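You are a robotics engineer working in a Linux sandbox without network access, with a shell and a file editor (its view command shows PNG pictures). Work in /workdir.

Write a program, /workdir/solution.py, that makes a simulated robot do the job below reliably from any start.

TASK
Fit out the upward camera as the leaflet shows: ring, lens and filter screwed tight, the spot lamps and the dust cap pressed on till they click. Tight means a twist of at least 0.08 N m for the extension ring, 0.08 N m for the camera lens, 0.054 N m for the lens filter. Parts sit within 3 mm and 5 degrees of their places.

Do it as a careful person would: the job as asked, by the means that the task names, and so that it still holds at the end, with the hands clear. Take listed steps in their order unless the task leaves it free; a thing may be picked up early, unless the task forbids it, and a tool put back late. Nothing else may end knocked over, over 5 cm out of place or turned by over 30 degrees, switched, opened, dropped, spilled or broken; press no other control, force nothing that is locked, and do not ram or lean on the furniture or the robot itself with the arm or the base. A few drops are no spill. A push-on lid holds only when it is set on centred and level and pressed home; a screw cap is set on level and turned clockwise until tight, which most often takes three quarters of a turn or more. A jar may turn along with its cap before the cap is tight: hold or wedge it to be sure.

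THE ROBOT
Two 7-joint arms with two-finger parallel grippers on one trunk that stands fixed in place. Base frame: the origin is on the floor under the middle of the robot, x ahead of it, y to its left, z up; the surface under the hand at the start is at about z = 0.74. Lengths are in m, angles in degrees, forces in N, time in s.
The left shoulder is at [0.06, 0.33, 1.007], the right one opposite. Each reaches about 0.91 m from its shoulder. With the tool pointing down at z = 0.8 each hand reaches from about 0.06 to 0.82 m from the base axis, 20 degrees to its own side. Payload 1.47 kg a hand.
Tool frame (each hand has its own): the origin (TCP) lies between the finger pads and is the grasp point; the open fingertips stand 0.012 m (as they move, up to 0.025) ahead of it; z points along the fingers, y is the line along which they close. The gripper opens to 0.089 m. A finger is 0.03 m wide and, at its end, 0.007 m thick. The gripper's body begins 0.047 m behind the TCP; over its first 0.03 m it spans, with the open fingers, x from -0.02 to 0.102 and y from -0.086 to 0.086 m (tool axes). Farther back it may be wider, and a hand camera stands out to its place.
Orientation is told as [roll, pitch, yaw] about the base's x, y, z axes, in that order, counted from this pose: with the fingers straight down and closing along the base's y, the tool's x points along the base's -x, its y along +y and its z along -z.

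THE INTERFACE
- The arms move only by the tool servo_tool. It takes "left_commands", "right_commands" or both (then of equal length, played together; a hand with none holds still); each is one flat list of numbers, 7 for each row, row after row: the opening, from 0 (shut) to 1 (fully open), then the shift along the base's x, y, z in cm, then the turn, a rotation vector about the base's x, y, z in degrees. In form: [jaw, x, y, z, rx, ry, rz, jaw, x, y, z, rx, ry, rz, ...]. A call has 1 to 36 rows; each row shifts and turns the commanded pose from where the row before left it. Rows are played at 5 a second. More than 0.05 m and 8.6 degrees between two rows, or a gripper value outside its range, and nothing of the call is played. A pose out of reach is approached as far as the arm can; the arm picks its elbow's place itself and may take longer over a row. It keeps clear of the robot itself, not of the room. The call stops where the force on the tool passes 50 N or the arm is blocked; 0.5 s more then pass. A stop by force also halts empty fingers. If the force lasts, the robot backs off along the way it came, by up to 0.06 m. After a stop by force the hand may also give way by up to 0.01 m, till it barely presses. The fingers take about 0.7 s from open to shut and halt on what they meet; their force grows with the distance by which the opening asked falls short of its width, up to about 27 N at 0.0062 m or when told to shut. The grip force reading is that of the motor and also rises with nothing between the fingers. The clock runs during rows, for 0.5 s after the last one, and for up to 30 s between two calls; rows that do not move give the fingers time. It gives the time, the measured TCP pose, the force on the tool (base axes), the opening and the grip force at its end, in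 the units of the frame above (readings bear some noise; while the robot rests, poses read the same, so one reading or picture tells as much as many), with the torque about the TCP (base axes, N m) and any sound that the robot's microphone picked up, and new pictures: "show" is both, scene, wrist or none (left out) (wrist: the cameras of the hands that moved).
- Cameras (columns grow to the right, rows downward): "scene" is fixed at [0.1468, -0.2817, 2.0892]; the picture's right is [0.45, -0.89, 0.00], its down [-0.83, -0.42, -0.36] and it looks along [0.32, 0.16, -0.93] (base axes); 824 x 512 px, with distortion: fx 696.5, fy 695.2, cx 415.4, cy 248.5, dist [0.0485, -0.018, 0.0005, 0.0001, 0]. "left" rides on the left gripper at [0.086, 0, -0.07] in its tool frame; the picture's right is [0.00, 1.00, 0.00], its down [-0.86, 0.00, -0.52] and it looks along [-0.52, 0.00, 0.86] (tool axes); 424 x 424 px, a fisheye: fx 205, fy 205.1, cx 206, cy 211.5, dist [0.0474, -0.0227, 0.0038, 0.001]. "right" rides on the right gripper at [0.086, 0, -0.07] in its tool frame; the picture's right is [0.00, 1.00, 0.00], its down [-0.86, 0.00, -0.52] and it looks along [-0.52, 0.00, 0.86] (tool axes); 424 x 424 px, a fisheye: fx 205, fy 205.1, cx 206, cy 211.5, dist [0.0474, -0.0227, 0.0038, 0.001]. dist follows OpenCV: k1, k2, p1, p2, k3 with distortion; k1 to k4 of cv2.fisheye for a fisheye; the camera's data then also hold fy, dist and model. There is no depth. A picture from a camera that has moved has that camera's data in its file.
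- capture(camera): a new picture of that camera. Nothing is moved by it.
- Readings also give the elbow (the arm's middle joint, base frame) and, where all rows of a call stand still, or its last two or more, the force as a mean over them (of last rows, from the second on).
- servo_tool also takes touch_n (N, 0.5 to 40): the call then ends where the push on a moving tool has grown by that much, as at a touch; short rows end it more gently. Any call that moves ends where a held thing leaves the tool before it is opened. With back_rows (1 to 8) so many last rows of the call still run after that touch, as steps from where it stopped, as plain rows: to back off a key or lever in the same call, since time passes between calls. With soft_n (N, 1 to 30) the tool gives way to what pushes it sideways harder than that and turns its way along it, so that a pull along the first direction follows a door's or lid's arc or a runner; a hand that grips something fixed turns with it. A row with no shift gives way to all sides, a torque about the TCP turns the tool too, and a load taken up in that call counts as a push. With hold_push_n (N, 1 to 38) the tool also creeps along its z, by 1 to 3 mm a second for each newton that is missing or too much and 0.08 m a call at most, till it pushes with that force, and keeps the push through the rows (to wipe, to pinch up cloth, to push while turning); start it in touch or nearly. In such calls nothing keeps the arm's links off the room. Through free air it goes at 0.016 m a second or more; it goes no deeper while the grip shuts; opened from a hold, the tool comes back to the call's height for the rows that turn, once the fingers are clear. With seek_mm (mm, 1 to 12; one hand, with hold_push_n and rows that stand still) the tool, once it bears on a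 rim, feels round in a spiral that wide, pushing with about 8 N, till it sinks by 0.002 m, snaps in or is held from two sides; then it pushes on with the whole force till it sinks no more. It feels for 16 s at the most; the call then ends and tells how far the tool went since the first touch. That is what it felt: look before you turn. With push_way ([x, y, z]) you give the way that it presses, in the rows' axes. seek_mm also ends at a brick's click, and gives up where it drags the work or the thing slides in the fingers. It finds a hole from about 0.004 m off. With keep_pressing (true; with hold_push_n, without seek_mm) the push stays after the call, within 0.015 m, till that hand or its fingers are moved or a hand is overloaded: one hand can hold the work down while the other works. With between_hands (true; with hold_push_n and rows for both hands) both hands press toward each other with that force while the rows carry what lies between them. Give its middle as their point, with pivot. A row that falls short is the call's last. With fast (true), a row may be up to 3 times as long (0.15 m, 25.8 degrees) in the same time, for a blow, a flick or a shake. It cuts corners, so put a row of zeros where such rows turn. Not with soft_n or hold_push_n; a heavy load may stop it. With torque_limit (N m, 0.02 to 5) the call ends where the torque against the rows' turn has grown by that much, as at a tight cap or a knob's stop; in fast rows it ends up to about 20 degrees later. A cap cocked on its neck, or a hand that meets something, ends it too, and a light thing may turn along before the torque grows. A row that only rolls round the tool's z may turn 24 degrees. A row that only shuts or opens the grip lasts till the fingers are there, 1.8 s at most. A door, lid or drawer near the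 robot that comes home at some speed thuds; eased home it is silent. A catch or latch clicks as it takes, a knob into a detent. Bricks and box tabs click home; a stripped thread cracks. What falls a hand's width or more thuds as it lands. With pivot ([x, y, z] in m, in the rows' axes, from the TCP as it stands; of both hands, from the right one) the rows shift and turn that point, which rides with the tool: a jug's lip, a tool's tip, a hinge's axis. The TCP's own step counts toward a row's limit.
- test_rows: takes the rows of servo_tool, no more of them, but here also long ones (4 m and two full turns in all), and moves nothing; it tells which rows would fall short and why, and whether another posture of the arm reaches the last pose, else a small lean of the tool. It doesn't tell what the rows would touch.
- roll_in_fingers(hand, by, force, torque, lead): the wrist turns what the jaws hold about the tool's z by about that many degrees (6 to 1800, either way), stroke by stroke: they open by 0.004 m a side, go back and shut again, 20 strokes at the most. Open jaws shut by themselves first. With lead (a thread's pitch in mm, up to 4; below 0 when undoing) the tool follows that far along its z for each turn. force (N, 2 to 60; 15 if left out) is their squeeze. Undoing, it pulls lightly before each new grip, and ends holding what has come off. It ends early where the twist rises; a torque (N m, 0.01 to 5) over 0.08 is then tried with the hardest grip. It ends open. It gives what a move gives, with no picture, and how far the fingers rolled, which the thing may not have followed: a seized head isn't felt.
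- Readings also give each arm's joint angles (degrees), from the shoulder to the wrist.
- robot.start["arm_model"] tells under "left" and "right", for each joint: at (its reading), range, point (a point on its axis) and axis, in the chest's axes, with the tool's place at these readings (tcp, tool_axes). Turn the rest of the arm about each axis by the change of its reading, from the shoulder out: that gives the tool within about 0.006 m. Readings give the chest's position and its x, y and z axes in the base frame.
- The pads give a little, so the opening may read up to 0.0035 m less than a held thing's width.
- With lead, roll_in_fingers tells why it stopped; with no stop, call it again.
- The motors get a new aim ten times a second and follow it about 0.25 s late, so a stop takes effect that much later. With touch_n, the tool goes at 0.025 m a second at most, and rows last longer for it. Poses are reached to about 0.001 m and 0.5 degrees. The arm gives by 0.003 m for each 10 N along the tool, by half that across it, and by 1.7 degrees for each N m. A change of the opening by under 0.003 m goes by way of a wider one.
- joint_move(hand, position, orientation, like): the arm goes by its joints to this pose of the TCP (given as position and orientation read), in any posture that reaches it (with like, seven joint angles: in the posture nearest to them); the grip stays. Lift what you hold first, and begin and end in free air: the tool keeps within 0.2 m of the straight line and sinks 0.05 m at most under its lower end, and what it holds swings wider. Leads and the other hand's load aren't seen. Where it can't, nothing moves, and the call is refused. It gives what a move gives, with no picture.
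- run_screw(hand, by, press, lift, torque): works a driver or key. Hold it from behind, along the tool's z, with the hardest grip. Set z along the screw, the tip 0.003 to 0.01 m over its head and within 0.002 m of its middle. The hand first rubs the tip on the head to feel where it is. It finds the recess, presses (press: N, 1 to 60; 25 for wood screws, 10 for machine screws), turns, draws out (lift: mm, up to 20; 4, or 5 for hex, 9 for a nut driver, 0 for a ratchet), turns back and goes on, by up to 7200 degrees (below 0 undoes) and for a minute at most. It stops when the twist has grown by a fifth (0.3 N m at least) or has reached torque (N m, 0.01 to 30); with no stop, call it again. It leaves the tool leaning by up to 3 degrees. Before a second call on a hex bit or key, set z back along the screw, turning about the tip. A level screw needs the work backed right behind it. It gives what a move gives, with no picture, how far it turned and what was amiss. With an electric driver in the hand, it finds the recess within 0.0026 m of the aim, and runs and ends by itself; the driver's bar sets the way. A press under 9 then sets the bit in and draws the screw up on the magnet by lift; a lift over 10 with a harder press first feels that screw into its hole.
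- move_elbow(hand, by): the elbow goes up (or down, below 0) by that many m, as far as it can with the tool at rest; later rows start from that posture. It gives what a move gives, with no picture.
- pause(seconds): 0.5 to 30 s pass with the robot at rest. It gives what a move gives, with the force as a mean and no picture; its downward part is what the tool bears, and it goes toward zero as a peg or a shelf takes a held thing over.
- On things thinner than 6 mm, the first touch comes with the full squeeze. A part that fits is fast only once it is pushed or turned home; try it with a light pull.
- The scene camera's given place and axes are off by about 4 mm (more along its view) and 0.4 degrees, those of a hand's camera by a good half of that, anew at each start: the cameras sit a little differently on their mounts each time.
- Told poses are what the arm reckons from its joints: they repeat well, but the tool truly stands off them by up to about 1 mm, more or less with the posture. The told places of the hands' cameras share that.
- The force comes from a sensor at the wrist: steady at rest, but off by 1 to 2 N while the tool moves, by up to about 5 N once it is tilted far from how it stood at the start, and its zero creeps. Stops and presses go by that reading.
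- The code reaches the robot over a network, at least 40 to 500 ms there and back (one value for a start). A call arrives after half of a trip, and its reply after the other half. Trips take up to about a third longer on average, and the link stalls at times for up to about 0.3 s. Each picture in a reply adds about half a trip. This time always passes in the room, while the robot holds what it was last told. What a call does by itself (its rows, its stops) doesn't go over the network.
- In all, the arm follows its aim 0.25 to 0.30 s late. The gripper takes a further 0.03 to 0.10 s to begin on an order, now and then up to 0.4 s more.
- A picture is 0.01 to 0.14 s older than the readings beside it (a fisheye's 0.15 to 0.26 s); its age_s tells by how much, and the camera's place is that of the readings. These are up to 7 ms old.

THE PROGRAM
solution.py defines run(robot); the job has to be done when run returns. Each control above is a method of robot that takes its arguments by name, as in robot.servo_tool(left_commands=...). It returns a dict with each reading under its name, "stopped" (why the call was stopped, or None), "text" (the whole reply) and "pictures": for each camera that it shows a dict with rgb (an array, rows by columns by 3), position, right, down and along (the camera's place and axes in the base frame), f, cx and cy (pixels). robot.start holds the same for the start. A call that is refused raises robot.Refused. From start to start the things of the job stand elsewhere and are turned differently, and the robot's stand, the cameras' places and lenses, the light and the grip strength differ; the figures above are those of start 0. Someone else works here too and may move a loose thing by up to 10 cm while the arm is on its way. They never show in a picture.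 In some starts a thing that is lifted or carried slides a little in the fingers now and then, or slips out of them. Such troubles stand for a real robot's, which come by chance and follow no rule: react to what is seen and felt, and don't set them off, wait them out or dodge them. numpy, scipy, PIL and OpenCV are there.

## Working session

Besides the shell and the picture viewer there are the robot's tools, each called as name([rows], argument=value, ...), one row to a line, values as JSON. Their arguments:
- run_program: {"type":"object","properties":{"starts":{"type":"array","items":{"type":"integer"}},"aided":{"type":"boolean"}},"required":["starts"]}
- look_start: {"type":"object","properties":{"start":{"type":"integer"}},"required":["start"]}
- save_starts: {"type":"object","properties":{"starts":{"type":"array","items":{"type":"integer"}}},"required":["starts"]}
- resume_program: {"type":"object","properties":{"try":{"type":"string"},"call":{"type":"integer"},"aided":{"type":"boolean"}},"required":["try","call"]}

Start 0 reads:
t: 0.0
left_position: [0.4257, 0.1816, 1.0098]
left_orientation: [0.0, 0.0, 0.0]
left_ft_force: [0.0, 0.0, 0.0]
left_torque: [0.0, 0.0, 0.0]
left_grip_width: 0.0889
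left_finger_force: 0.1
left_joint angles: [38.7, -16.4, -14.9, 126.2, -4.5, 69.8, -154.0]
left_elbow: [0.042, 0.362, 1.3019]
right_position: [0.3646, -0.144, 1.0972]
right_orientation: [0.0, -0.1, -0.1]
right_ft_force: [0.0, 0.0, 0.0]
right_torque: [0.0, 0.0, 0.0]
right_grip_width: 0.0889
right_finger_force: 0.0
right_joint angles: [58.2, -25.2, -20.5, 118.1, -8.6, 85.7, -139.8]
right_elbow: [0.0329, -0.4082, 1.2931]
chest position: [-0.0, 0.0, 1.007]
chest axes: [[1.0, -0.0002, 0.0], [0.0002, 1.0, 0.0], [0.0, 0.0, 1.0]]
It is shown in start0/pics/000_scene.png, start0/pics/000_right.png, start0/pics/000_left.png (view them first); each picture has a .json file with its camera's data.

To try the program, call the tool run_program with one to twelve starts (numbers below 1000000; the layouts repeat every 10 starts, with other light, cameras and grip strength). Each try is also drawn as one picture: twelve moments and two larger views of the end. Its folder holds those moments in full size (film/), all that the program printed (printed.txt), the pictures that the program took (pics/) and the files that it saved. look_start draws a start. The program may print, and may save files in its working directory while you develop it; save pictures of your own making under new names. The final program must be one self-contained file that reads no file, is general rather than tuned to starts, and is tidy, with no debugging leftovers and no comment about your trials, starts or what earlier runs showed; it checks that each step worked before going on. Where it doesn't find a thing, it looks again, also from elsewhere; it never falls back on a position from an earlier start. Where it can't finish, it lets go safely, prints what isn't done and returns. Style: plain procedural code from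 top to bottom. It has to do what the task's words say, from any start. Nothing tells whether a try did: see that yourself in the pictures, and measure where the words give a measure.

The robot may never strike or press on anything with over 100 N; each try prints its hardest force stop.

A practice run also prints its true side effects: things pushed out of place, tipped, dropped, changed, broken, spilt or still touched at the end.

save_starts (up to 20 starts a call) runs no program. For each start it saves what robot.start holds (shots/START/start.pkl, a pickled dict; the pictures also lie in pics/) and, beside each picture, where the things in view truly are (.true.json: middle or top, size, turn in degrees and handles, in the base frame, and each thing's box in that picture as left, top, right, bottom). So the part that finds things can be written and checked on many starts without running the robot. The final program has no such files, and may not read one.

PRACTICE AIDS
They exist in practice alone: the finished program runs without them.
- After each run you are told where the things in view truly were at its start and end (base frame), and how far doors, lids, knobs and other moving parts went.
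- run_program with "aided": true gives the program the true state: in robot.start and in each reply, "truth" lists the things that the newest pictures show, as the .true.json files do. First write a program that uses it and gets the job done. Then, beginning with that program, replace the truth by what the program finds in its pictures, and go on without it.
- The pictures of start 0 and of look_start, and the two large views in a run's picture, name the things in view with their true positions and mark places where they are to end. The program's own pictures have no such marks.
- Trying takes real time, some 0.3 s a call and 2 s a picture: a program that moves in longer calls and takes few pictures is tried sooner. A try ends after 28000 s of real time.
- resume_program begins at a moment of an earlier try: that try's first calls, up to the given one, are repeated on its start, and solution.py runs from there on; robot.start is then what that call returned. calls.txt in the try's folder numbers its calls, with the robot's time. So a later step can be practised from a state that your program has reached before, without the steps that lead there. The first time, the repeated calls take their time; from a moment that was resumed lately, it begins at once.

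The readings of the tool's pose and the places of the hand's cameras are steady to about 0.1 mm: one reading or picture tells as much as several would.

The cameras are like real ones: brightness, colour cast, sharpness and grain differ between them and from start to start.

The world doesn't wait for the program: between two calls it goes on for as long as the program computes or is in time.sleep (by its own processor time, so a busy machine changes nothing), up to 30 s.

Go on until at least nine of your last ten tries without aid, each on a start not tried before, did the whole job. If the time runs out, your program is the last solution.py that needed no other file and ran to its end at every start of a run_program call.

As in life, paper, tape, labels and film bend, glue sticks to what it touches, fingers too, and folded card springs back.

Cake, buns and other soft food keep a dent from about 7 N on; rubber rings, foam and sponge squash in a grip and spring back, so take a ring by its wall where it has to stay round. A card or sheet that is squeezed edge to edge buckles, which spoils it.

```bash
cd /workdir; ls -laR . | head -50; cat start0/pics/*.json; nproc; free -g; python3 -c "import cv2, scipy, numpy; print(cv2.__version__, scipy.__version__, numpy.__version__)"
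```

```text
.:
total 16
drwxr-xr-x  4 agent agent 4096 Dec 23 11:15 .
drwxr-xr-x 22 root  root  4096 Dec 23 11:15 ..
drwxr-xr-x  2 agent agent 4096 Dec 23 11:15 pics
drwxr-xr-x  3 agent agent 4096 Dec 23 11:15 start0

./pics:
total 8
drwxr-xr-x 2 agent agent 4096 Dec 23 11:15 .
drwxr-xr-x 4 agent agent 4096 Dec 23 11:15 ..

./start0:
total 12
drwxr-xr-x 3 agent agent 4096 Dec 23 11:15 .
drwxr-xr-x 4 agent agent 4096 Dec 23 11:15 ..
drwxr-xr-x 2 agent agent 4096 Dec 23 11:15 pics

./start0/pics:
total 1044
drwxr-xr-x 2 agent agent   4096 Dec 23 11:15 .
drwxr-xr-x 3 agent agent   4096 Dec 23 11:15 ..
-rw-r--r-- 1 agent agent    272 Jan  1  1970 000_left.json
-rw-r--r-- 1 agent agent 271529 Jan  1  1970 000_left.png
-rw-r--r-- 1 agent agent    273 Jan  1  1970 000_right.json
-rw-r--r-- 1 agent agent 238680 Jan  1  1970 000_right.png
-rw-r--r-- 1 agent agent    276 Jan  1  1970 000_scene.json
-rw-r--r-- 1 agent agent 530687 Jan  1  1970 000_scene.png
{"position": [0.3396, 0.1821, 1.0813], "right": [-0.0003, 1.0, -0.0009], "down": [0.8567, 0.0007, 0.5159], "along": [0.5159, -0.0006, -0.8567], "f": 205.0, "cx": 206.0, "cy": 211.5, "fy": 205.1, "dist": [0.0474, -0.0227, 0.0038, 0.001], "model": "fisheye", "age_s": 0.176}{"position": [0.2792, -0.1436, 1.1672], "right": [0.0011, 1.0, -0.0012], "down": [0.8558, -0.0003, 0.5173], "along": [0.5173, -0.0016, -0.8558], "f": 205.0, "cx": 206.0, "cy": 211.5, "fy": 205.1, "dist": [0.0474, -0.0227, 0.0038, 0.001], "model": "fisheye", "age_s": 0.171}{"position": [0.1468, -0.2817, 2.0892], "right": [0.4521, -0.8919, 0.0], "down": [-0.8337, -0.4226, -0.3556], "along": [0.3171, 0.1608, -0.9347], "f": 696.5, "cx": 415.4, "cy": 248.5, "fy": 695.2, "dist": [0.0485, -0.018, 0.0005, 0.0001, 0], "model": "radial", "age_s": 0.033}2
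               total        used        free      shared  buff/cache   available
Mem:               3           0           3           0           0           3
Swap:              0           0           0
4.12.0 1.16.1 2.3.5
```

View /workdir/start0/pics/000_scene.png

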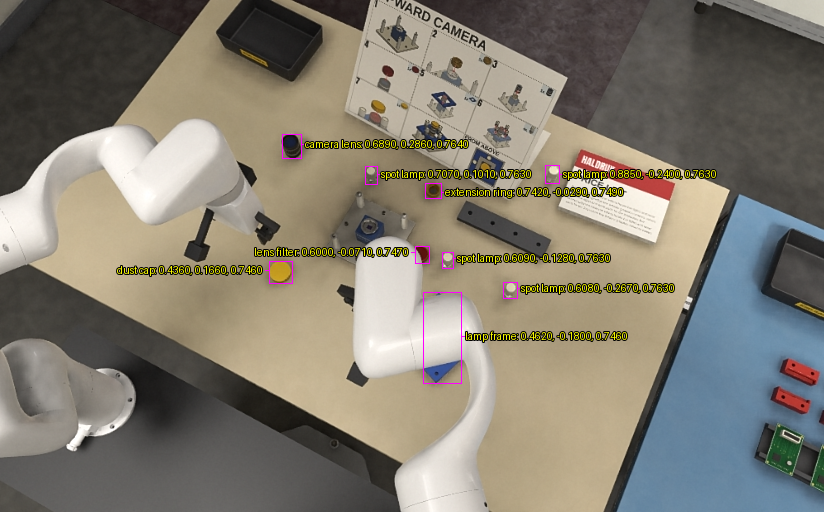

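View /workdir/start0/pics/000_right.png

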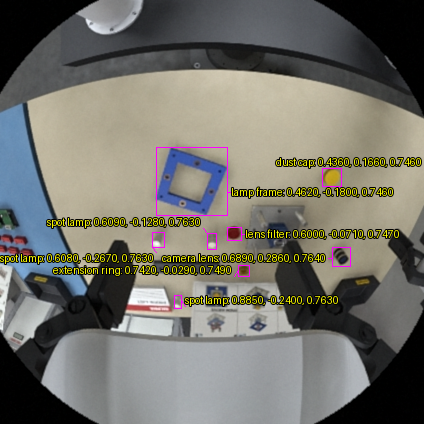

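View /workdir/start0/pics/000_left.png

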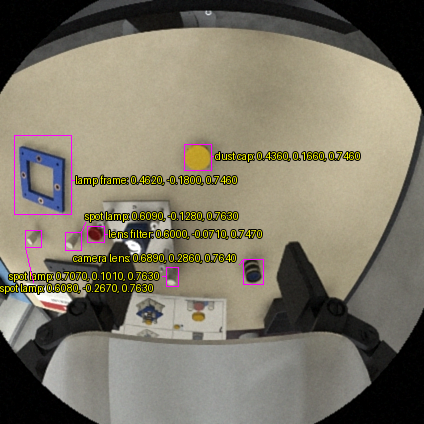

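save_starts(starts=[0,1,2,3,4,5,6,7,8,9,10,11,12,13,14,15,16,17,18,19])

```text
shots/0: start.pkl, pics/000_scene.true.json, pics/000_right.true.json, pics/000_left.true.json
shots/1: start.pkl, pics/000_scene.true.json, pics/000_right.true.json, pics/000_left.true.json
shots/2: start.pkl, pics/000_scene.true.json, pics/000_right.true.json, pics/000_left.true.json
shots/3: start.pkl, pics/000_scene.true.json, pics/000_right.true.json, pics/000_left.true.json
shots/4: start.pkl, pics/000_scene.true.json, pics/000_right.true.json, pics/000_left.true.json
shots/5: start.pkl, pics/000_scene.true.json, pics/000_right.true.json, pics/000_left.true.json
shots/6: start.pkl, pics/000_scene.true.json, pics/000_right.true.json, pics/000_left.true.json
shots/7: start.pkl, pics/000_scene.true.json, pics/000_right.true.json, pics/000_left.true.json
shots/8: start.pkl, pics/000_scene.true.json, pics/000_right.true.json, pics/000_left.true.json
shots/9: start.pkl, pics/000_scene.true.json, pics/000_right.true.json, pics/000_left.true.json
shots/10: start.pkl, pics/000_scene.true.json, pics/000_right.true.json, pics/000_left.true.json
shots/11: start.pkl, pics/000_scene.true.json, pics/000_right.true.json, pics/000_left.true.json
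shots/12: start.pkl, pics/000_scene.true.json, pics/000_right.true.json, pics/000_left.true.json
shots/13: start.pkl, pics/000_scene.true.json, pics/000_right.true.json, pics/000_left.true.json
shots/14: start.pkl, pics/000_scene.true.json, pics/000_right.true.json, pics/000_left.true.json
shots/15: start.pkl, pics/000_scene.true.json, pics/000_right.true.json, pics/000_left.true.json
shots/16: start.pkl, pics/000_scene.true.json, pics/000_right.true.json, pics/000_left.true.json
shots/17: start.pkl, pics/000_scene.true.json, pics/000_right.true.json, pics/000_left.true.json
shots/18: start.pkl, pics/000_scene.true.json, pics/000_right.true.json, pics/000_left.true.json
shots/19: start.pkl, pics/000_scene.true.json, pics/000_right.true.json, pics/000_left.true.json
```

look_start(start=1)

```text
t: 0.0
left_position: [0.4396, 0.1428, 1.0134]
left_orientation: [0.0, 0.0, 0.0]
left_ft_force: [0.0, 0.0, 0.0]
left_torque: [0.0, 0.0, 0.0]
left_grip_width: 0.0887
left_finger_force: 0.0
left_joint angles: [34.9, -10.4, -8.0, 120.3, -1.6, 70.1, -152.5]
left_elbow: [0.0629, 0.337, 1.3051]
right_position: [0.3385, -0.6179, 1.0109]
right_orientation: [0.0, 0.0, 0.0]
right_ft_force: [0.0, 0.0, 0.0]
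right_torque: [0.0, 0.0, 0.0]
right_grip_width: 0.0887
right_finger_force: 0.2
right_joint angles: [-39.5, -14.8, -5.8, 125.0, -1.6, 69.7, 135.4]
right_elbow: [0.0378, -0.319, 1.304]
chest position: [0.0, -0.0001, 1.007]
chest axes: [[1.0, 0.0004, 0.0], [-0.0004, 1.0, 0.0], [0.0, 0.0, 1.0]]
pictures: runs/002_start1/pics/000_scene.png, runs/002_start1/pics/000_right.png, runs/002_start1/pics/000_left.png
```

```bash
cd /workdir; ls shots/0 shots/0/pics; cat shots/0/pics/000_scene.true.json; python3 -c "
import pickle
d=pickle.load(open('shots/0/start.pkl','rb'))
for k,v in d.items():
    if k=='pictures':
        for c,p in v.items(): print(c,{a:(b if a!='rgb' else b.shape) for a,b in p.items()})
    else: print(k,v)
"
```

```text
shots/0:
pics
start.pkl

shots/0/pics:
000_left.json
000_left.png
000_left.true.json
000_right.json
000_right.png
000_right.true.json
000_scene.json
000_scene.png
000_scene.true.json
{"time_s": 0.0, "things": [{"name": "lamp frame", "centre": [0.462, -0.18, 0.746], "size": [0.128, 0.128, 0.012], "yaw": -20.0, "tilt": 0, "foot_top_z": [0.74, 0.752], "box": [423, 292, 461, 383]}, {"name": "extension ring", "centre": [0.742, -0.029, 0.749], "size": [0.032, 0.032, 0.018], "yaw": -44.0, "tilt": 0, "foot_top_z": [0.74, 0.758], "box": [425, 183, 441, 198]}, {"name": "camera lens", "centre": [0.689, 0.286, 0.764], "size": [0.036, 0.036, 0.048], "yaw": 95.0, "tilt": 0, "foot_top_z": [0.74, 0.788], "box": [282, 134, 301, 158]}, {"name": "lens filter", "centre": [0.6, -0.071, 0.747], "size": [0.036, 0.036, 0.015], "yaw": -26.0, "tilt": 0, "foot_top_z": [0.74, 0.755], "box": [415, 246, 429, 263]}, {"name": "spot lamp", "centre": [0.707, 0.101, 0.763], "size": [0.022, 0.022, 0.047], "yaw": -127.0, "tilt": 0, "foot_top_z": [0.74, 0.787], "box": [365, 166,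 377, 184]}, {"name": "spot lamp", "centre": [0.609, -0.128, 0.763], "size": [0.022, 0.022, 0.047], "yaw": -30.0, "tilt": 0, "foot_top_z": [0.74, 0.787], "box": [442, 252, 453, 268]}, {"name": "spot lamp", "centre": [0.608, -0.267, 0.763], "size": [0.022, 0.022, 0.047], "yaw": 162.0, "tilt": 0, "foot_top_z": [0.74, 0.787], "box": [503, 282, 517, 298]}, {"name": "spot lamp", "centre": [0.885, -0.24, 0.763], "size": [0.022, 0.022, 0.047], "yaw": -51.0, "tilt": 0, "foot_top_z": [0.74, 0.787], "box": [545, 165, 559, 183]}, {"name": "dust cap", "centre": [0.436, 0.166, 0.746], "size": [0.044, 0.044, 0.013], "yaw": 111.0, "tilt": 0, "foot_top_z": [0.74, 0.753], "box": [269, 261, 292, 283]}]}stopped None
text t: 0.0
left_position: [0.4257, 0.1816, 1.0098]
left_orientation: [0.0, 0.0, 0.0]
left_ft_force: [0.0, 0.0, 0.0]
left_torque: [0.0, 0.0, 0.0]
left_grip_width: 0.0889
left_finger_force: 0.1
left_joint angles: [38.7, -16.4, -14.9, 126.2, -4.5, 69.8, -154.0]
left_elbow: [0.042, 0.362, 1.3019]
right_position: [0.3646, -0.144, 1.0972]
right_orientation: [0.0, -0.1, -0.1]
right_ft_force: [0.0, 0.0, 0.0]
right_torque: [0.0, 0.0, 0.0]
right_grip_width: 0.0889
right_finger_force: 0.0
right_joint angles: [58.2, -25.2, -20.5, 118.1, -8.6, 85.7, -139.8]
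right_elbow: [0.0329, -0.4082, 1.2931]
chest position: [-0.0, 0.0, 1.007]
chest axes: [[1.0, -0.0002, 0.0], [0.0002, 1.0, 0.0], [0.0, 0.0, 1.0]]
t 0.0
left_position [0.4257, 0.1816, 1.0098]
left_orientation [0.0, 0.0, 0.0]
left_ft_force [0.0, 0.0, 0.0]
left_torque [0.0, 0.0, 0.0]
left_grip_width 0.0889
left_finger_force 0.1
left_joint angles [38.7, -16.4, -14.9, 126.2, -4.5, 69.8, -154.0]
left_elbow [0.042, 0.362, 1.3019]
right_position [0.3646, -0.144, 1.0972]
right_orientation [0.0, -0.1, -0.1]
right_ft_force [0.0, 0.0, 0.0]
right_torque [0.0, 0.0, 0.0]
right_grip_width 0.0889
right_finger_force 0.0
right_joint angles [58.2, -25.2, -20.5, 118.1, -8.6, 85.7, -139.8]
right_elbow [0.0329, -0.4082, 1.2931]
chest position [-0.0, 0.0, 1.007]
chest axes [[1.0, -0.0002, 0.0], [0.0002, 1.0, 0.0], [0.0, 0.0, 1.0]]
scene {'position': array([ 0.1468, -0.2817,  2.0892]), 'right': array([ 0.4521, -0.8919,  0.    ]), 'down': array([-0.8337, -0.4226, -0.3556]), 'along': array([ 0.3171,  0.1608, -0.9347]), 'f': 696.5, 'cx': 415.4, 'cy': 248.5, 'fy': 695.2, 'dist': array([ 0.0485, -0.018 ,  0.0005,  0.0001,  0.    ]), 'model': 'radial', 'age_s': 0.033, 'rgb': (512, 824, 3)}
right {'position': array([ 0.2792, -0.1436,  1.1672]), 'right': array([ 0.0011,  1.    , -0.0012]), 'down': array([ 8.558e-01, -3.000e-04,  5.173e-01]), 'along': array([ 0.5173, -0.0016, -0.8558]), 'f': 205.0, 'cx': 206.0, 'cy': 211.5, 'fy': 205.1, 'dist': array([ 0.0474, -0.0227,  0.0038,  0.001 ]), 'model': 'fisheye', 'age_s': 0.171, 'rgb': (424, 424, 3)}
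left {'position': array([0.3396, 0.1821, 1.0813]), 'right': array([-3.e-04,  1.e+00, -9.e-04]), 'down': array([8.567e-01, 7.000e-04, 5.159e-01]), 'along': array([ 5.159e-01, -6.000e-04, -8.567e-01]), 'f': 205.0, 'cx': 206.0, 'cy': 211.5, 'fy': 205.1, 'dist': array([ 0.0474, -0.0227,  0.0038,  0.001 ]), 'model': 'fisheye', 'age_s': 0.176, 'rgb': (424, 424, 3)}
arm_model {'left': {'at': [38.72, -16.4, -14.87, 126.15, -4.45, 69.82, -154.03], 'range': [[-175.0, 175.0], [-116.0, 118.0], [-175.0, 175.0], [-3.0, 181.0], [-175.0, 175.0], [-95.0, 178.0], [-175.0, 175.0]], 'point': [[0.06, 0.33, 0.0], [0.06, 0.33, 0.0], [-0.0045, 0.3817, 0.2811], [0.0419, 0.3618, 0.2954], [0.3575, 0.2148, 0.2495], [0.3575, 0.2148, 0.2495], [0.4258, 0.1816, 0.1525]], 'axis': [[0.0, 0.0, -1.0], [0.6255, 0.7803, 0.0], [0.2203, -0.1766, -0.9593], [0.4124, 0.9081, -0.0724], [-0.8437, 0.4107, 0.3456], [0.4379, 0.899, 0.0004], [0.0005, -0.0007, 1.0]], 'slides': [False, False, False, False, False, False, False], 'tcp': [0.4257, 0.1817, 0.0027], 'tool_axes': [[-1.0, 0.0, 0.0005], [0.0, 1.0, 0.0007], [-0.0005, 0.0007, -1.0]]}, 'right': {'at': [58.21, -25.25, -20.51, 118.15, -8.64, 85.67, -139.77], 'range': [[-175.0, 175.0], [-116.0, 118.0], [-175.0, 175.0], [-3.0, 181.0], [-175.0, 175.0], [-95.0, 178.0], [-175.0, 175.0]], 'point': [[0.06, -0.33, 0.0], [0.06, -0.33, 0.0], [-0.0058, -0.4362, 0.265], [0.0332, -0.4081, 0.286], [0.3061, -0.193, 0.3369], [0.3061, -0.193, 0.3369], [0.3643, -0.1439, 0.24]], 'axis': [[0.0, 0.0, 1.0], [-0.85, 0.5267, 0.0], [-0.2247, -0.3626, 0.9045], [-0.6292, 0.7627, 0.1495], [0.7621, 0.6432, -0.0744], [-0.645, 0.7642, -0.0004], [0.0012, 0.0004, -1.0]], 'slides': [False, False, False, False, False, False, False], 'tcp': [0.3644, -0.1439, 0.0902], 'tool_axes': [[-1.0, 0.0011, -0.0012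], [0.0011, 1.0, 0.0004], [0.0012, 0.0004, -1.0]]}}
```

View /workdir/runs/002_start1/pics/000_scene.png

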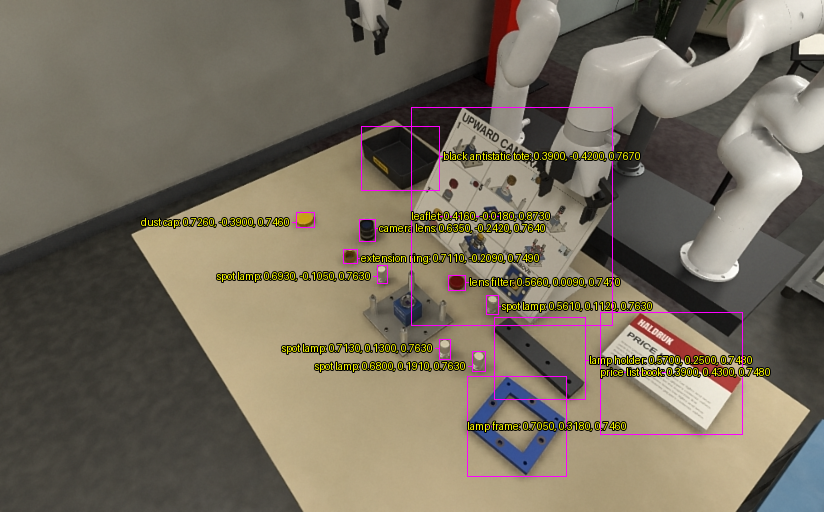

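```bash
cd /workdir; mkdir -p v; cat > mont.py <<'E'
import pickle,numpy as np,cv2,json,sys
def load(s): return pickle.load(open(f'shots/{s}/start.pkl','rb'))
for g,ss in enumerate([(0,1,2,3),(4,5,6,7),(8,9,10,11)]):
    ims=[load(s)['pictures']['scene']['rgb'][:,:,::-1].copy() for s in ss]
    for s,i in zip(ss,ims): cv2.putText(i,str(s),(5,25),0,1,(0,255,255),2); print(i.shape)
    ims=[cv2.resize(i,(824,512)) for i in ims]
    cv2.imwrite(f'v/m{g}.png',np.vstack([np.hstack(ims[:2]),np.hstack(ims[2:])]))
for s in range(20):
    d=load(s); p=d['pictures']['scene']
    print('==',s,d['left_position'],d['right_position'],p['position'],p['along'],p['f'],p['rgb'].shape,d['chest position'])
    if s<10:
        seen={}
        for c in ['scene','left','right']:
            for t in json.load(open(f'shots/{s}/pics/000_{c}.true.json'))['things']:
                seen.setdefault((t['name'],tuple(t['centre'])),[t,''])[1]+=c[0]
        for k,(t,c) in sorted(seen.items()): print('  ',t['name'],t['centre'],t['size'],t['yaw'],t['tilt'],c, {a:b for a,b in t.items() if a not in('name','centre','size','yaw','tilt','box','foot_top_z')} or '')
E
python3 mont.py
```

```text
(512, 824, 3)
(512, 824, 3)
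(512, 824, 3)
(512, 824, 3)
(512, 824, 3)
(512, 824, 3)
(512, 824, 3)
(512, 824, 3)
(512, 824, 3)
(512, 824, 3)
(512, 824, 3)
(512, 824, 3)
== 0 [0.4257, 0.1816, 1.0098] [0.3646, -0.144, 1.0972] [ 0.1468 -0.2817  2.0892] [ 0.3171  0.1608 -0.9347] 696.5 (512, 824, 3) [-0.0, 0.0, 1.007]
   camera lens [0.689, 0.286, 0.764] [0.036, 0.036, 0.048] 95.0 0 slr 
   dust cap [0.436, 0.166, 0.746] [0.044, 0.044, 0.013] 111.0 0 slr 
   extension ring [0.742, -0.029, 0.749] [0.032, 0.032, 0.018] -44.0 0 slr 
   lamp frame [0.462, -0.18, 0.746] [0.128, 0.128, 0.012] -20.0 0 slr 
   lens filter [0.6, -0.071, 0.747] [0.036, 0.036, 0.015] -26.0 0 slr 
   spot lamp [0.608, -0.267, 0.763] [0.022, 0.022, 0.047] 162.0 0 slr 
   spot lamp [0.609, -0.128, 0.763] [0.022, 0.022, 0.047] -30.0 0 slr 
   spot lamp [0.707, 0.101, 0.763] [0.022, 0.022, 0.047] -127.0 0 slr 
   spot lamp [0.885, -0.24, 0.763] [0.022, 0.022, 0.047] -51.0 0 slr 
== 1 [0.4396, 0.1428, 1.0134] [0.3385, -0.6179, 1.0109] [1.1034 0.5089 1.6434] [-0.4303 -0.5297 -0.731 ] 503.0 (512, 824, 3) [0.0, -0.0001, 1.007]
   black antistatic tote [0.39, -0.42, 0.767] [0.2, 0.14, 0.055] 87.0 0 slr 
   camera lens [0.635, -0.242, 0.764] [0.036, 0.036, 0.048] 127.0 0 slr 
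   dust cap [0.726, -0.39, 0.746] [0.044, 0.044, 0.013] -1.0 0 slr 
   extension ring [0.711, -0.209, 0.749] [0.032, 0.032, 0.018] 107.0 0 slr 
   lamp frame [0.705, 0.318, 0.746] [0.128, 0.128, 0.012] 9.0 0 slr 
   lamp holder [0.57, 0.25, 0.748] [0.196, 0.044, 0.016] 90.0 0 slr 
   leaflet [0.416, -0.018, 0.873] [0.42, 0.193, 0.265] 88.0 0 slr 
   lens filter [0.566, 0.009, 0.747] [0.036, 0.036, 0.015] 143.0 0 slr 
   price list book [0.39, 0.43, 0.748] [0.21, 0.148, 0.016] 94.0 0 slr 
   spot lamp [0.561, 0.112, 0.763] [0.022, 0.022, 0.047] 54.0 0 slr 
   spot lamp [0.68, 0.191, 0.763] [0.022, 0.022, 0.047] 77.0 0 slr 
   spot lamp [0.693, -0.105, 0.763] [0.022, 0.022, 0.047] -86.0 0 slr 
   spot lamp [0.713, 0.13, 0.763] [0.022, 0.022, 0.047] -51.0 0 slr 
== 2 [0.4122, 0.2093, 1.0704] [0.373, -0.1186, 1.1131] [ 0.3305 -0.6011  1.4822] [ 0.3743  0.6054 -0.7024] 586.8 (512, 824, 3) [0.0001, 0.0, 1.0069]
   camera lens [0.673, 0.264, 0.764] [0.036, 0.036, 0.048] 58.0 0 slr 
   dust cap [0.753, 0.138, 0.746] [0.044, 0.044, 0.013] -49.0 0 slr 
   extension ring [0.679, 0.122, 0.749] [0.032, 0.032, 0.018] 92.0 0 slr 
   lamp frame [0.616, -0.308, 0.746] [0.128, 0.128, 0.012] -178.0 0 slr 
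   lens filter [0.62, 0.132, 0.747] [0.036, 0.036, 0.015] -74.0 0 slr 
   spot lamp [0.669, -0.118, 0.763] [0.022, 0.022, 0.047] -92.0 0 slr 
   spot lamp [0.714, -0.271, 0.763] [0.022, 0.022, 0.047] -116.0 0 slr 
   spot lamp [0.749, 0.067, 0.763] [0.022, 0.022, 0.047] 153.0 0 slr 
   spot lamp [0.807, -0.031, 0.763] [0.022, 0.022, 0.047] -147.0 0 slr 
== 3 [0.4625, -0.0071, 1.1114] [0.3548, -0.399, 1.0954] [ 0.3962 -0.3947  1.8015] [ 0.1233  0.0212 -0.9921] 552.3 (512, 824, 3) [-0.0001, -0.0001, 1.007]
   camera lens [0.55, -0.088, 0.764] [0.036, 0.036, 0.048] -67.0 0 slr 
   dust cap [0.687, -0.048, 0.746] [0.044, 0.044, 0.013] 109.0 0 slr 
   extension ring [0.449, -0.404, 0.749] [0.032, 0.032, 0.018] -88.0 0 slr 
   lamp frame [0.48, -0.533, 0.746] [0.128, 0.128, 0.012] -7.0 0 slr 
   lens filter [0.694, -0.358, 0.747] [0.036, 0.036, 0.015] 56.0 0 slr 
   spot lamp [0.583, -0.678, 0.763] [0.022, 0.022, 0.047] 119.0 0 slr 
   spot lamp [0.65, -0.519, 0.751] [0.022, 0.022, 0.047] -75.0 90 slr 
   spot lamp [0.665, -0.728, 0.763] [0.022, 0.022, 0.047] -107.0 0 slr 
   spot lamp [0.696, -0.665, 0.751] [0.022, 0.022, 0.047] -86.0 90 slr 
== 4 [0.4071, 0.2207, 1.0306] [0.3762, -0.106, 1.1103] [0.3829 0.1834 1.7251] [ 0.269  -0.2284 -0.9357] 686.1 (512, 824, 3) [-0.0, -0.0002, 1.007]
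   camera lens [0.619, 0.267, 0.764] [0.036, 0.036, 0.048] -138.0 0 slr 
   dust cap [0.543, 0.19, 0.746] [0.044, 0.044, 0.013] -126.0 0 slr 
   extension ring [0.637, 0.336, 0.749] [0.032, 0.032, 0.018] 177.0 0 slr 
   lamp frame [0.539, -0.153, 0.746] [0.128, 0.128, 0.012] -102.0 0 slr 
   lens filter [0.757, 0.268, 0.747] [0.036, 0.036, 0.015] 36.0 0 slr 
   spot lamp [0.713, -0.019, 0.763] [0.022, 0.022, 0.047] 35.0 0 slr 
   spot lamp [0.715, 0.187, 0.763] [0.022, 0.022, 0.047] 76.0 0 slr 
   spot lamp [0.725, -0.199, 0.763] [0.022, 0.022, 0.047] -95.0 0 slr 
   spot lamp [0.753, 0.084, 0.763] [0.022, 0.022, 0.047] 41.0 0 slr 
== 5 [0.4187, 0.1978, 1.03] [0.4223, -0.1908, 1.0783] [ 0.374  -0.0491  1.7648] [ 0.1848  0.0334 -0.9822] 557.0 (512, 824, 3) [0.0001, -0.0, 1.0071]
   camera lens [0.642, 0.181, 0.764] [0.036, 0.036, 0.048] 113.0 0 slr 
   dust cap [0.388, 0.166, 0.746] [0.044, 0.044, 0.013] 168.0 0 slr 
   extension ring [0.719, 0.168, 0.749] [0.032, 0.032, 0.018] 71.0 0 slr 
   lamp frame [0.511, -0.122, 0.746] [0.128, 0.128, 0.012] 175.0 0 slr 
   lamp holder [0.682, -0.144, 0.748] [0.196, 0.044, 0.016] -84.0 0 slr 
   lens filter [0.519, 0.162, 0.747] [0.036, 0.036, 0.015] 153.0 0 slr 
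   spot lamp [0.541, 0.027, 0.771] [0.022, 0.022, 0.047] 154.0 0 slr 
   spot lamp [0.635, -0.212, 0.751] [0.022, 0.022, 0.047] -84.0 90 slr 
   spot lamp [0.656, -0.282, 0.763] [0.022, 0.022, 0.047] 53.0 0 slr 
   spot lamp [0.753, -0.018, 0.763] [0.022, 0.022, 0.047] 105.0 0 slr 
== 6 [0.445, 0.1283, 1.0117] [0.4359, -0.1552, 1.0492] [0.374  0.1479 1.7626] [ 0.2352 -0.2028 -0.9506] 653.9 (512, 824, 3) [0.0, -0.0001, 1.0069]
   camera lens [0.67, 0.308, 0.764] [0.036, 0.036, 0.048] 7.0 0 slr 
   dust cap [0.565, 0.164, 0.746] [0.044, 0.044, 0.013] 159.0 0 slr 
   extension ring [0.598, 0.342, 0.749] [0.032, 0.032, 0.018] -15.0 0 slr 
   lamp frame [0.486, -0.167, 0.746] [0.128, 0.128, 0.012] 63.0 0 slr 
   lamp holder [0.701, -0.167, 0.748] [0.196, 0.044, 0.016] -92.0 0 slr 
   lens filter [0.712, 0.218, 0.747] [0.036, 0.036, 0.015] -122.0 0 slr 
   spot lamp [0.629, -0.326, 0.763] [0.022, 0.022, 0.047] -143.0 0 slr 
   spot lamp [0.7, 0.088, 0.763] [0.022, 0.022, 0.047] -127.0 0 slr 
   spot lamp [0.724, -0.047, 0.763] [0.022, 0.022, 0.047] 62.0 0 slr 
   spot lamp [0.757, -0.159, 0.751] [0.022, 0.022, 0.047] -106.0 90 slr 
== 7 [0.4437, 0.219, 1.0588] [0.4246, -0.1848, 1.0172] [0.2942 0.0864 1.7301] [ 0.2377 -0.129  -0.9627] 583.7 (512, 824, 3) [0.0, -0.0, 1.007]
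   camera lens [0.6, 0.256, 0.764] [0.036, 0.036, 0.048] -18.0 0 slr 
   dust cap [0.441, 0.056, 0.746] [0.044, 0.044, 0.013] 98.0 0 slr 
   extension ring [0.657, 0.181, 0.749] [0.032, 0.032, 0.018] -65.0 0 slr 
   lamp frame [0.504, -0.218, 0.746] [0.128, 0.128, 0.012] 2.0 0 slr 
   lamp holder [0.73, -0.2, 0.748] [0.196, 0.044, 0.016] -90.0 0 slr 
   lens filter [0.728, 0.028, 0.747] [0.036, 0.036, 0.015] -118.0 0 slr 
   spot lamp [0.492, 0.12, 0.763] [0.022, 0.022, 0.047] -47.0 0 slr 
   spot lamp [0.649, -0.189, 0.763] [0.022, 0.022, 0.047] -100.0 0 slr 
   spot lamp [0.661, -0.089, 0.763] [0.022, 0.022, 0.047] -124.0 0 slr 
   spot lamp [0.676, -0.319, 0.763] [0.022, 0.022, 0.047] 178.0 0 slr 
== 8 [0.4008, 0.2316, 1.084] [0.428, -0.1766, 1.0651] [0.3371 0.0297 1.7601] [ 0.2406 -0.0691 -0.9682] 696.5 (512, 824, 3) [0.0001, 0.0, 1.0069]
   camera lens [0.641, 0.201, 0.764] [0.036, 0.036, 0.048] 170.0 0 slr 
   dust cap [0.529, 0.227, 0.746] [0.044, 0.044, 0.013] 43.0 0 slr 
   extension ring [0.68, 0.13, 0.749] [0.032, 0.032, 0.018] 88.0 0 slr 
   lamp frame [0.538, -0.253, 0.746] [0.128, 0.128, 0.012] -74.0 0 slr 
   lamp holder [0.73, -0.2, 0.748] [0.196, 0.044, 0.016] -90.0 0 slr 
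   lens filter [0.721, 0.061, 0.747] [0.036, 0.036, 0.015] 176.0 0 slr 
   spot lamp [0.516, -0.092, 0.763] [0.022, 0.022, 0.047] -114.0 0 slr 
   spot lamp [0.581, -0.088, 0.763] [0.022, 0.022, 0.047] -14.0 0 slr 
   spot lamp [0.662, -0.129, 0.763] [0.022, 0.022, 0.047] 157.0 0 slr 
   spot lamp [0.732, 0.177, 0.763] [0.022, 0.022, 0.047] 144.0 0 slr 
== 9 [0.3838, 0.0769, 1.0718] [0.3834, -0.2595, 1.1155] [0.264  0.2243 1.8056] [ 0.2199 -0.3343 -0.9164] 696.5 (512, 824, 3) [-0.0002, -0.0, 1.007]
   camera lens [0.668, 0.058, 0.764] [0.036, 0.036, 0.048] 133.0 0 slr 
   dust cap [0.547, 0.171, 0.746] [0.044, 0.044, 0.013] 54.0 0 slr 
   extension ring [0.648, 0.277, 0.749] [0.032, 0.032, 0.018] -149.0 0 slr 
   lamp frame [0.403, -0.221, 0.746] [0.128, 0.128, 0.012] 95.0 0 slr 
   lens filter [0.742, 0.125, 0.747] [0.036, 0.036, 0.015] -178.0 0 slr 
   spot lamp [0.638, -0.271, 0.763] [0.022, 0.022, 0.047] -54.0 0 slr 
   spot lamp [0.664, -0.053, 0.763] [0.022, 0.022, 0.047] 36.0 0 slr 
   spot lamp [0.686, -0.161, 0.763] [0.022, 0.022, 0.047] 87.0 0 slr 
   spot lamp [0.761, -0.437, 0.763] [0.022, 0.022, 0.047] -24.0 0 slr 
== 10 [0.426, 0.1804, 1.0155] [0.4281, -0.1763, 1.0196] [ 0.3425 -0.0624  1.816 ] [ 0.1981 -0.0015 -0.9802] 546.9 (512, 824, 3) [-0.0, 0.0, 1.0069]
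== 11 [0.4461, 0.1226, 1.0075] [0.412, -0.212, 1.0573] [ 0.9604 -0.6275  1.5223] [-0.2913  0.603  -0.7427] 509.6 (512, 824, 3) [-0.0001, 0.0002, 1.007]
== 12 [0.4671, 0.2257, 1.0113] [0.4336, -0.2311, 1.0596] [0.3866 0.0155 1.7336] [ 0.2845 -0.0386 -0.9579] 696.5 (512, 824, 3) [0.0001, 0.0, 1.0072]
== 13 [0.4622, -0.0203, 1.0296] [0.1863, -0.7104, 1.0341] [ 0.3598 -0.6642  1.7931] [ 0.161   0.2768 -0.9473] 558.0 (512, 824, 3) [0.0001, -0.0, 1.0069]
== 14 [0.4652, 0.2756, 1.0258] [0.4338, -0.1609, 1.0326] [0.4107 0.0843 1.7404] [ 0.1933 -0.0744 -0.9783] 558.0 (512, 824, 3) [-0.0001, -0.0, 1.007]
== 15 [0.3659, 0.1395, 1.1086] [0.362, -0.15, 1.1001] [0.2249 0.0152 1.7183] [ 0.361  -0.0293 -0.9321] 642.6 (512, 824, 3) [-0.0001, 0.0, 1.0068]
== 16 [0.4414, 0.1393, 1.0139] [0.3582, -0.1587, 1.1092] [ 0.2789 -0.6408  1.4282] [ 0.2924  0.7171 -0.6326] 598.3 (512, 824, 3) [-0.0, -0.0001, 1.007]
== 17 [0.4182, 0.1971, 1.0289] [0.3718, -0.1232, 1.089] [0.3829 0.1907 1.73  ] [ 0.1589 -0.2383 -0.9581] 696.5 (512, 824, 3) [0.0002, -0.0001, 1.0071]
== 18 [0.3965, 0.239, 1.072] [0.4495, -0.109, 1.0495] [0.394  0.2222 1.7332] [ 0.1681 -0.2636 -0.9499] 677.0 (512, 824, 3) [0.0, -0.0, 1.0072]
== 19 [0.4418, 0.1358, 1.0213] [0.4347, -0.2685, 1.1155] [ 0.3692 -0.1091  1.8744] [ 0.1219 -0.0502 -0.9913] 590.2 (512, 824, 3) [0.0, -0.0001, 1.007]
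```

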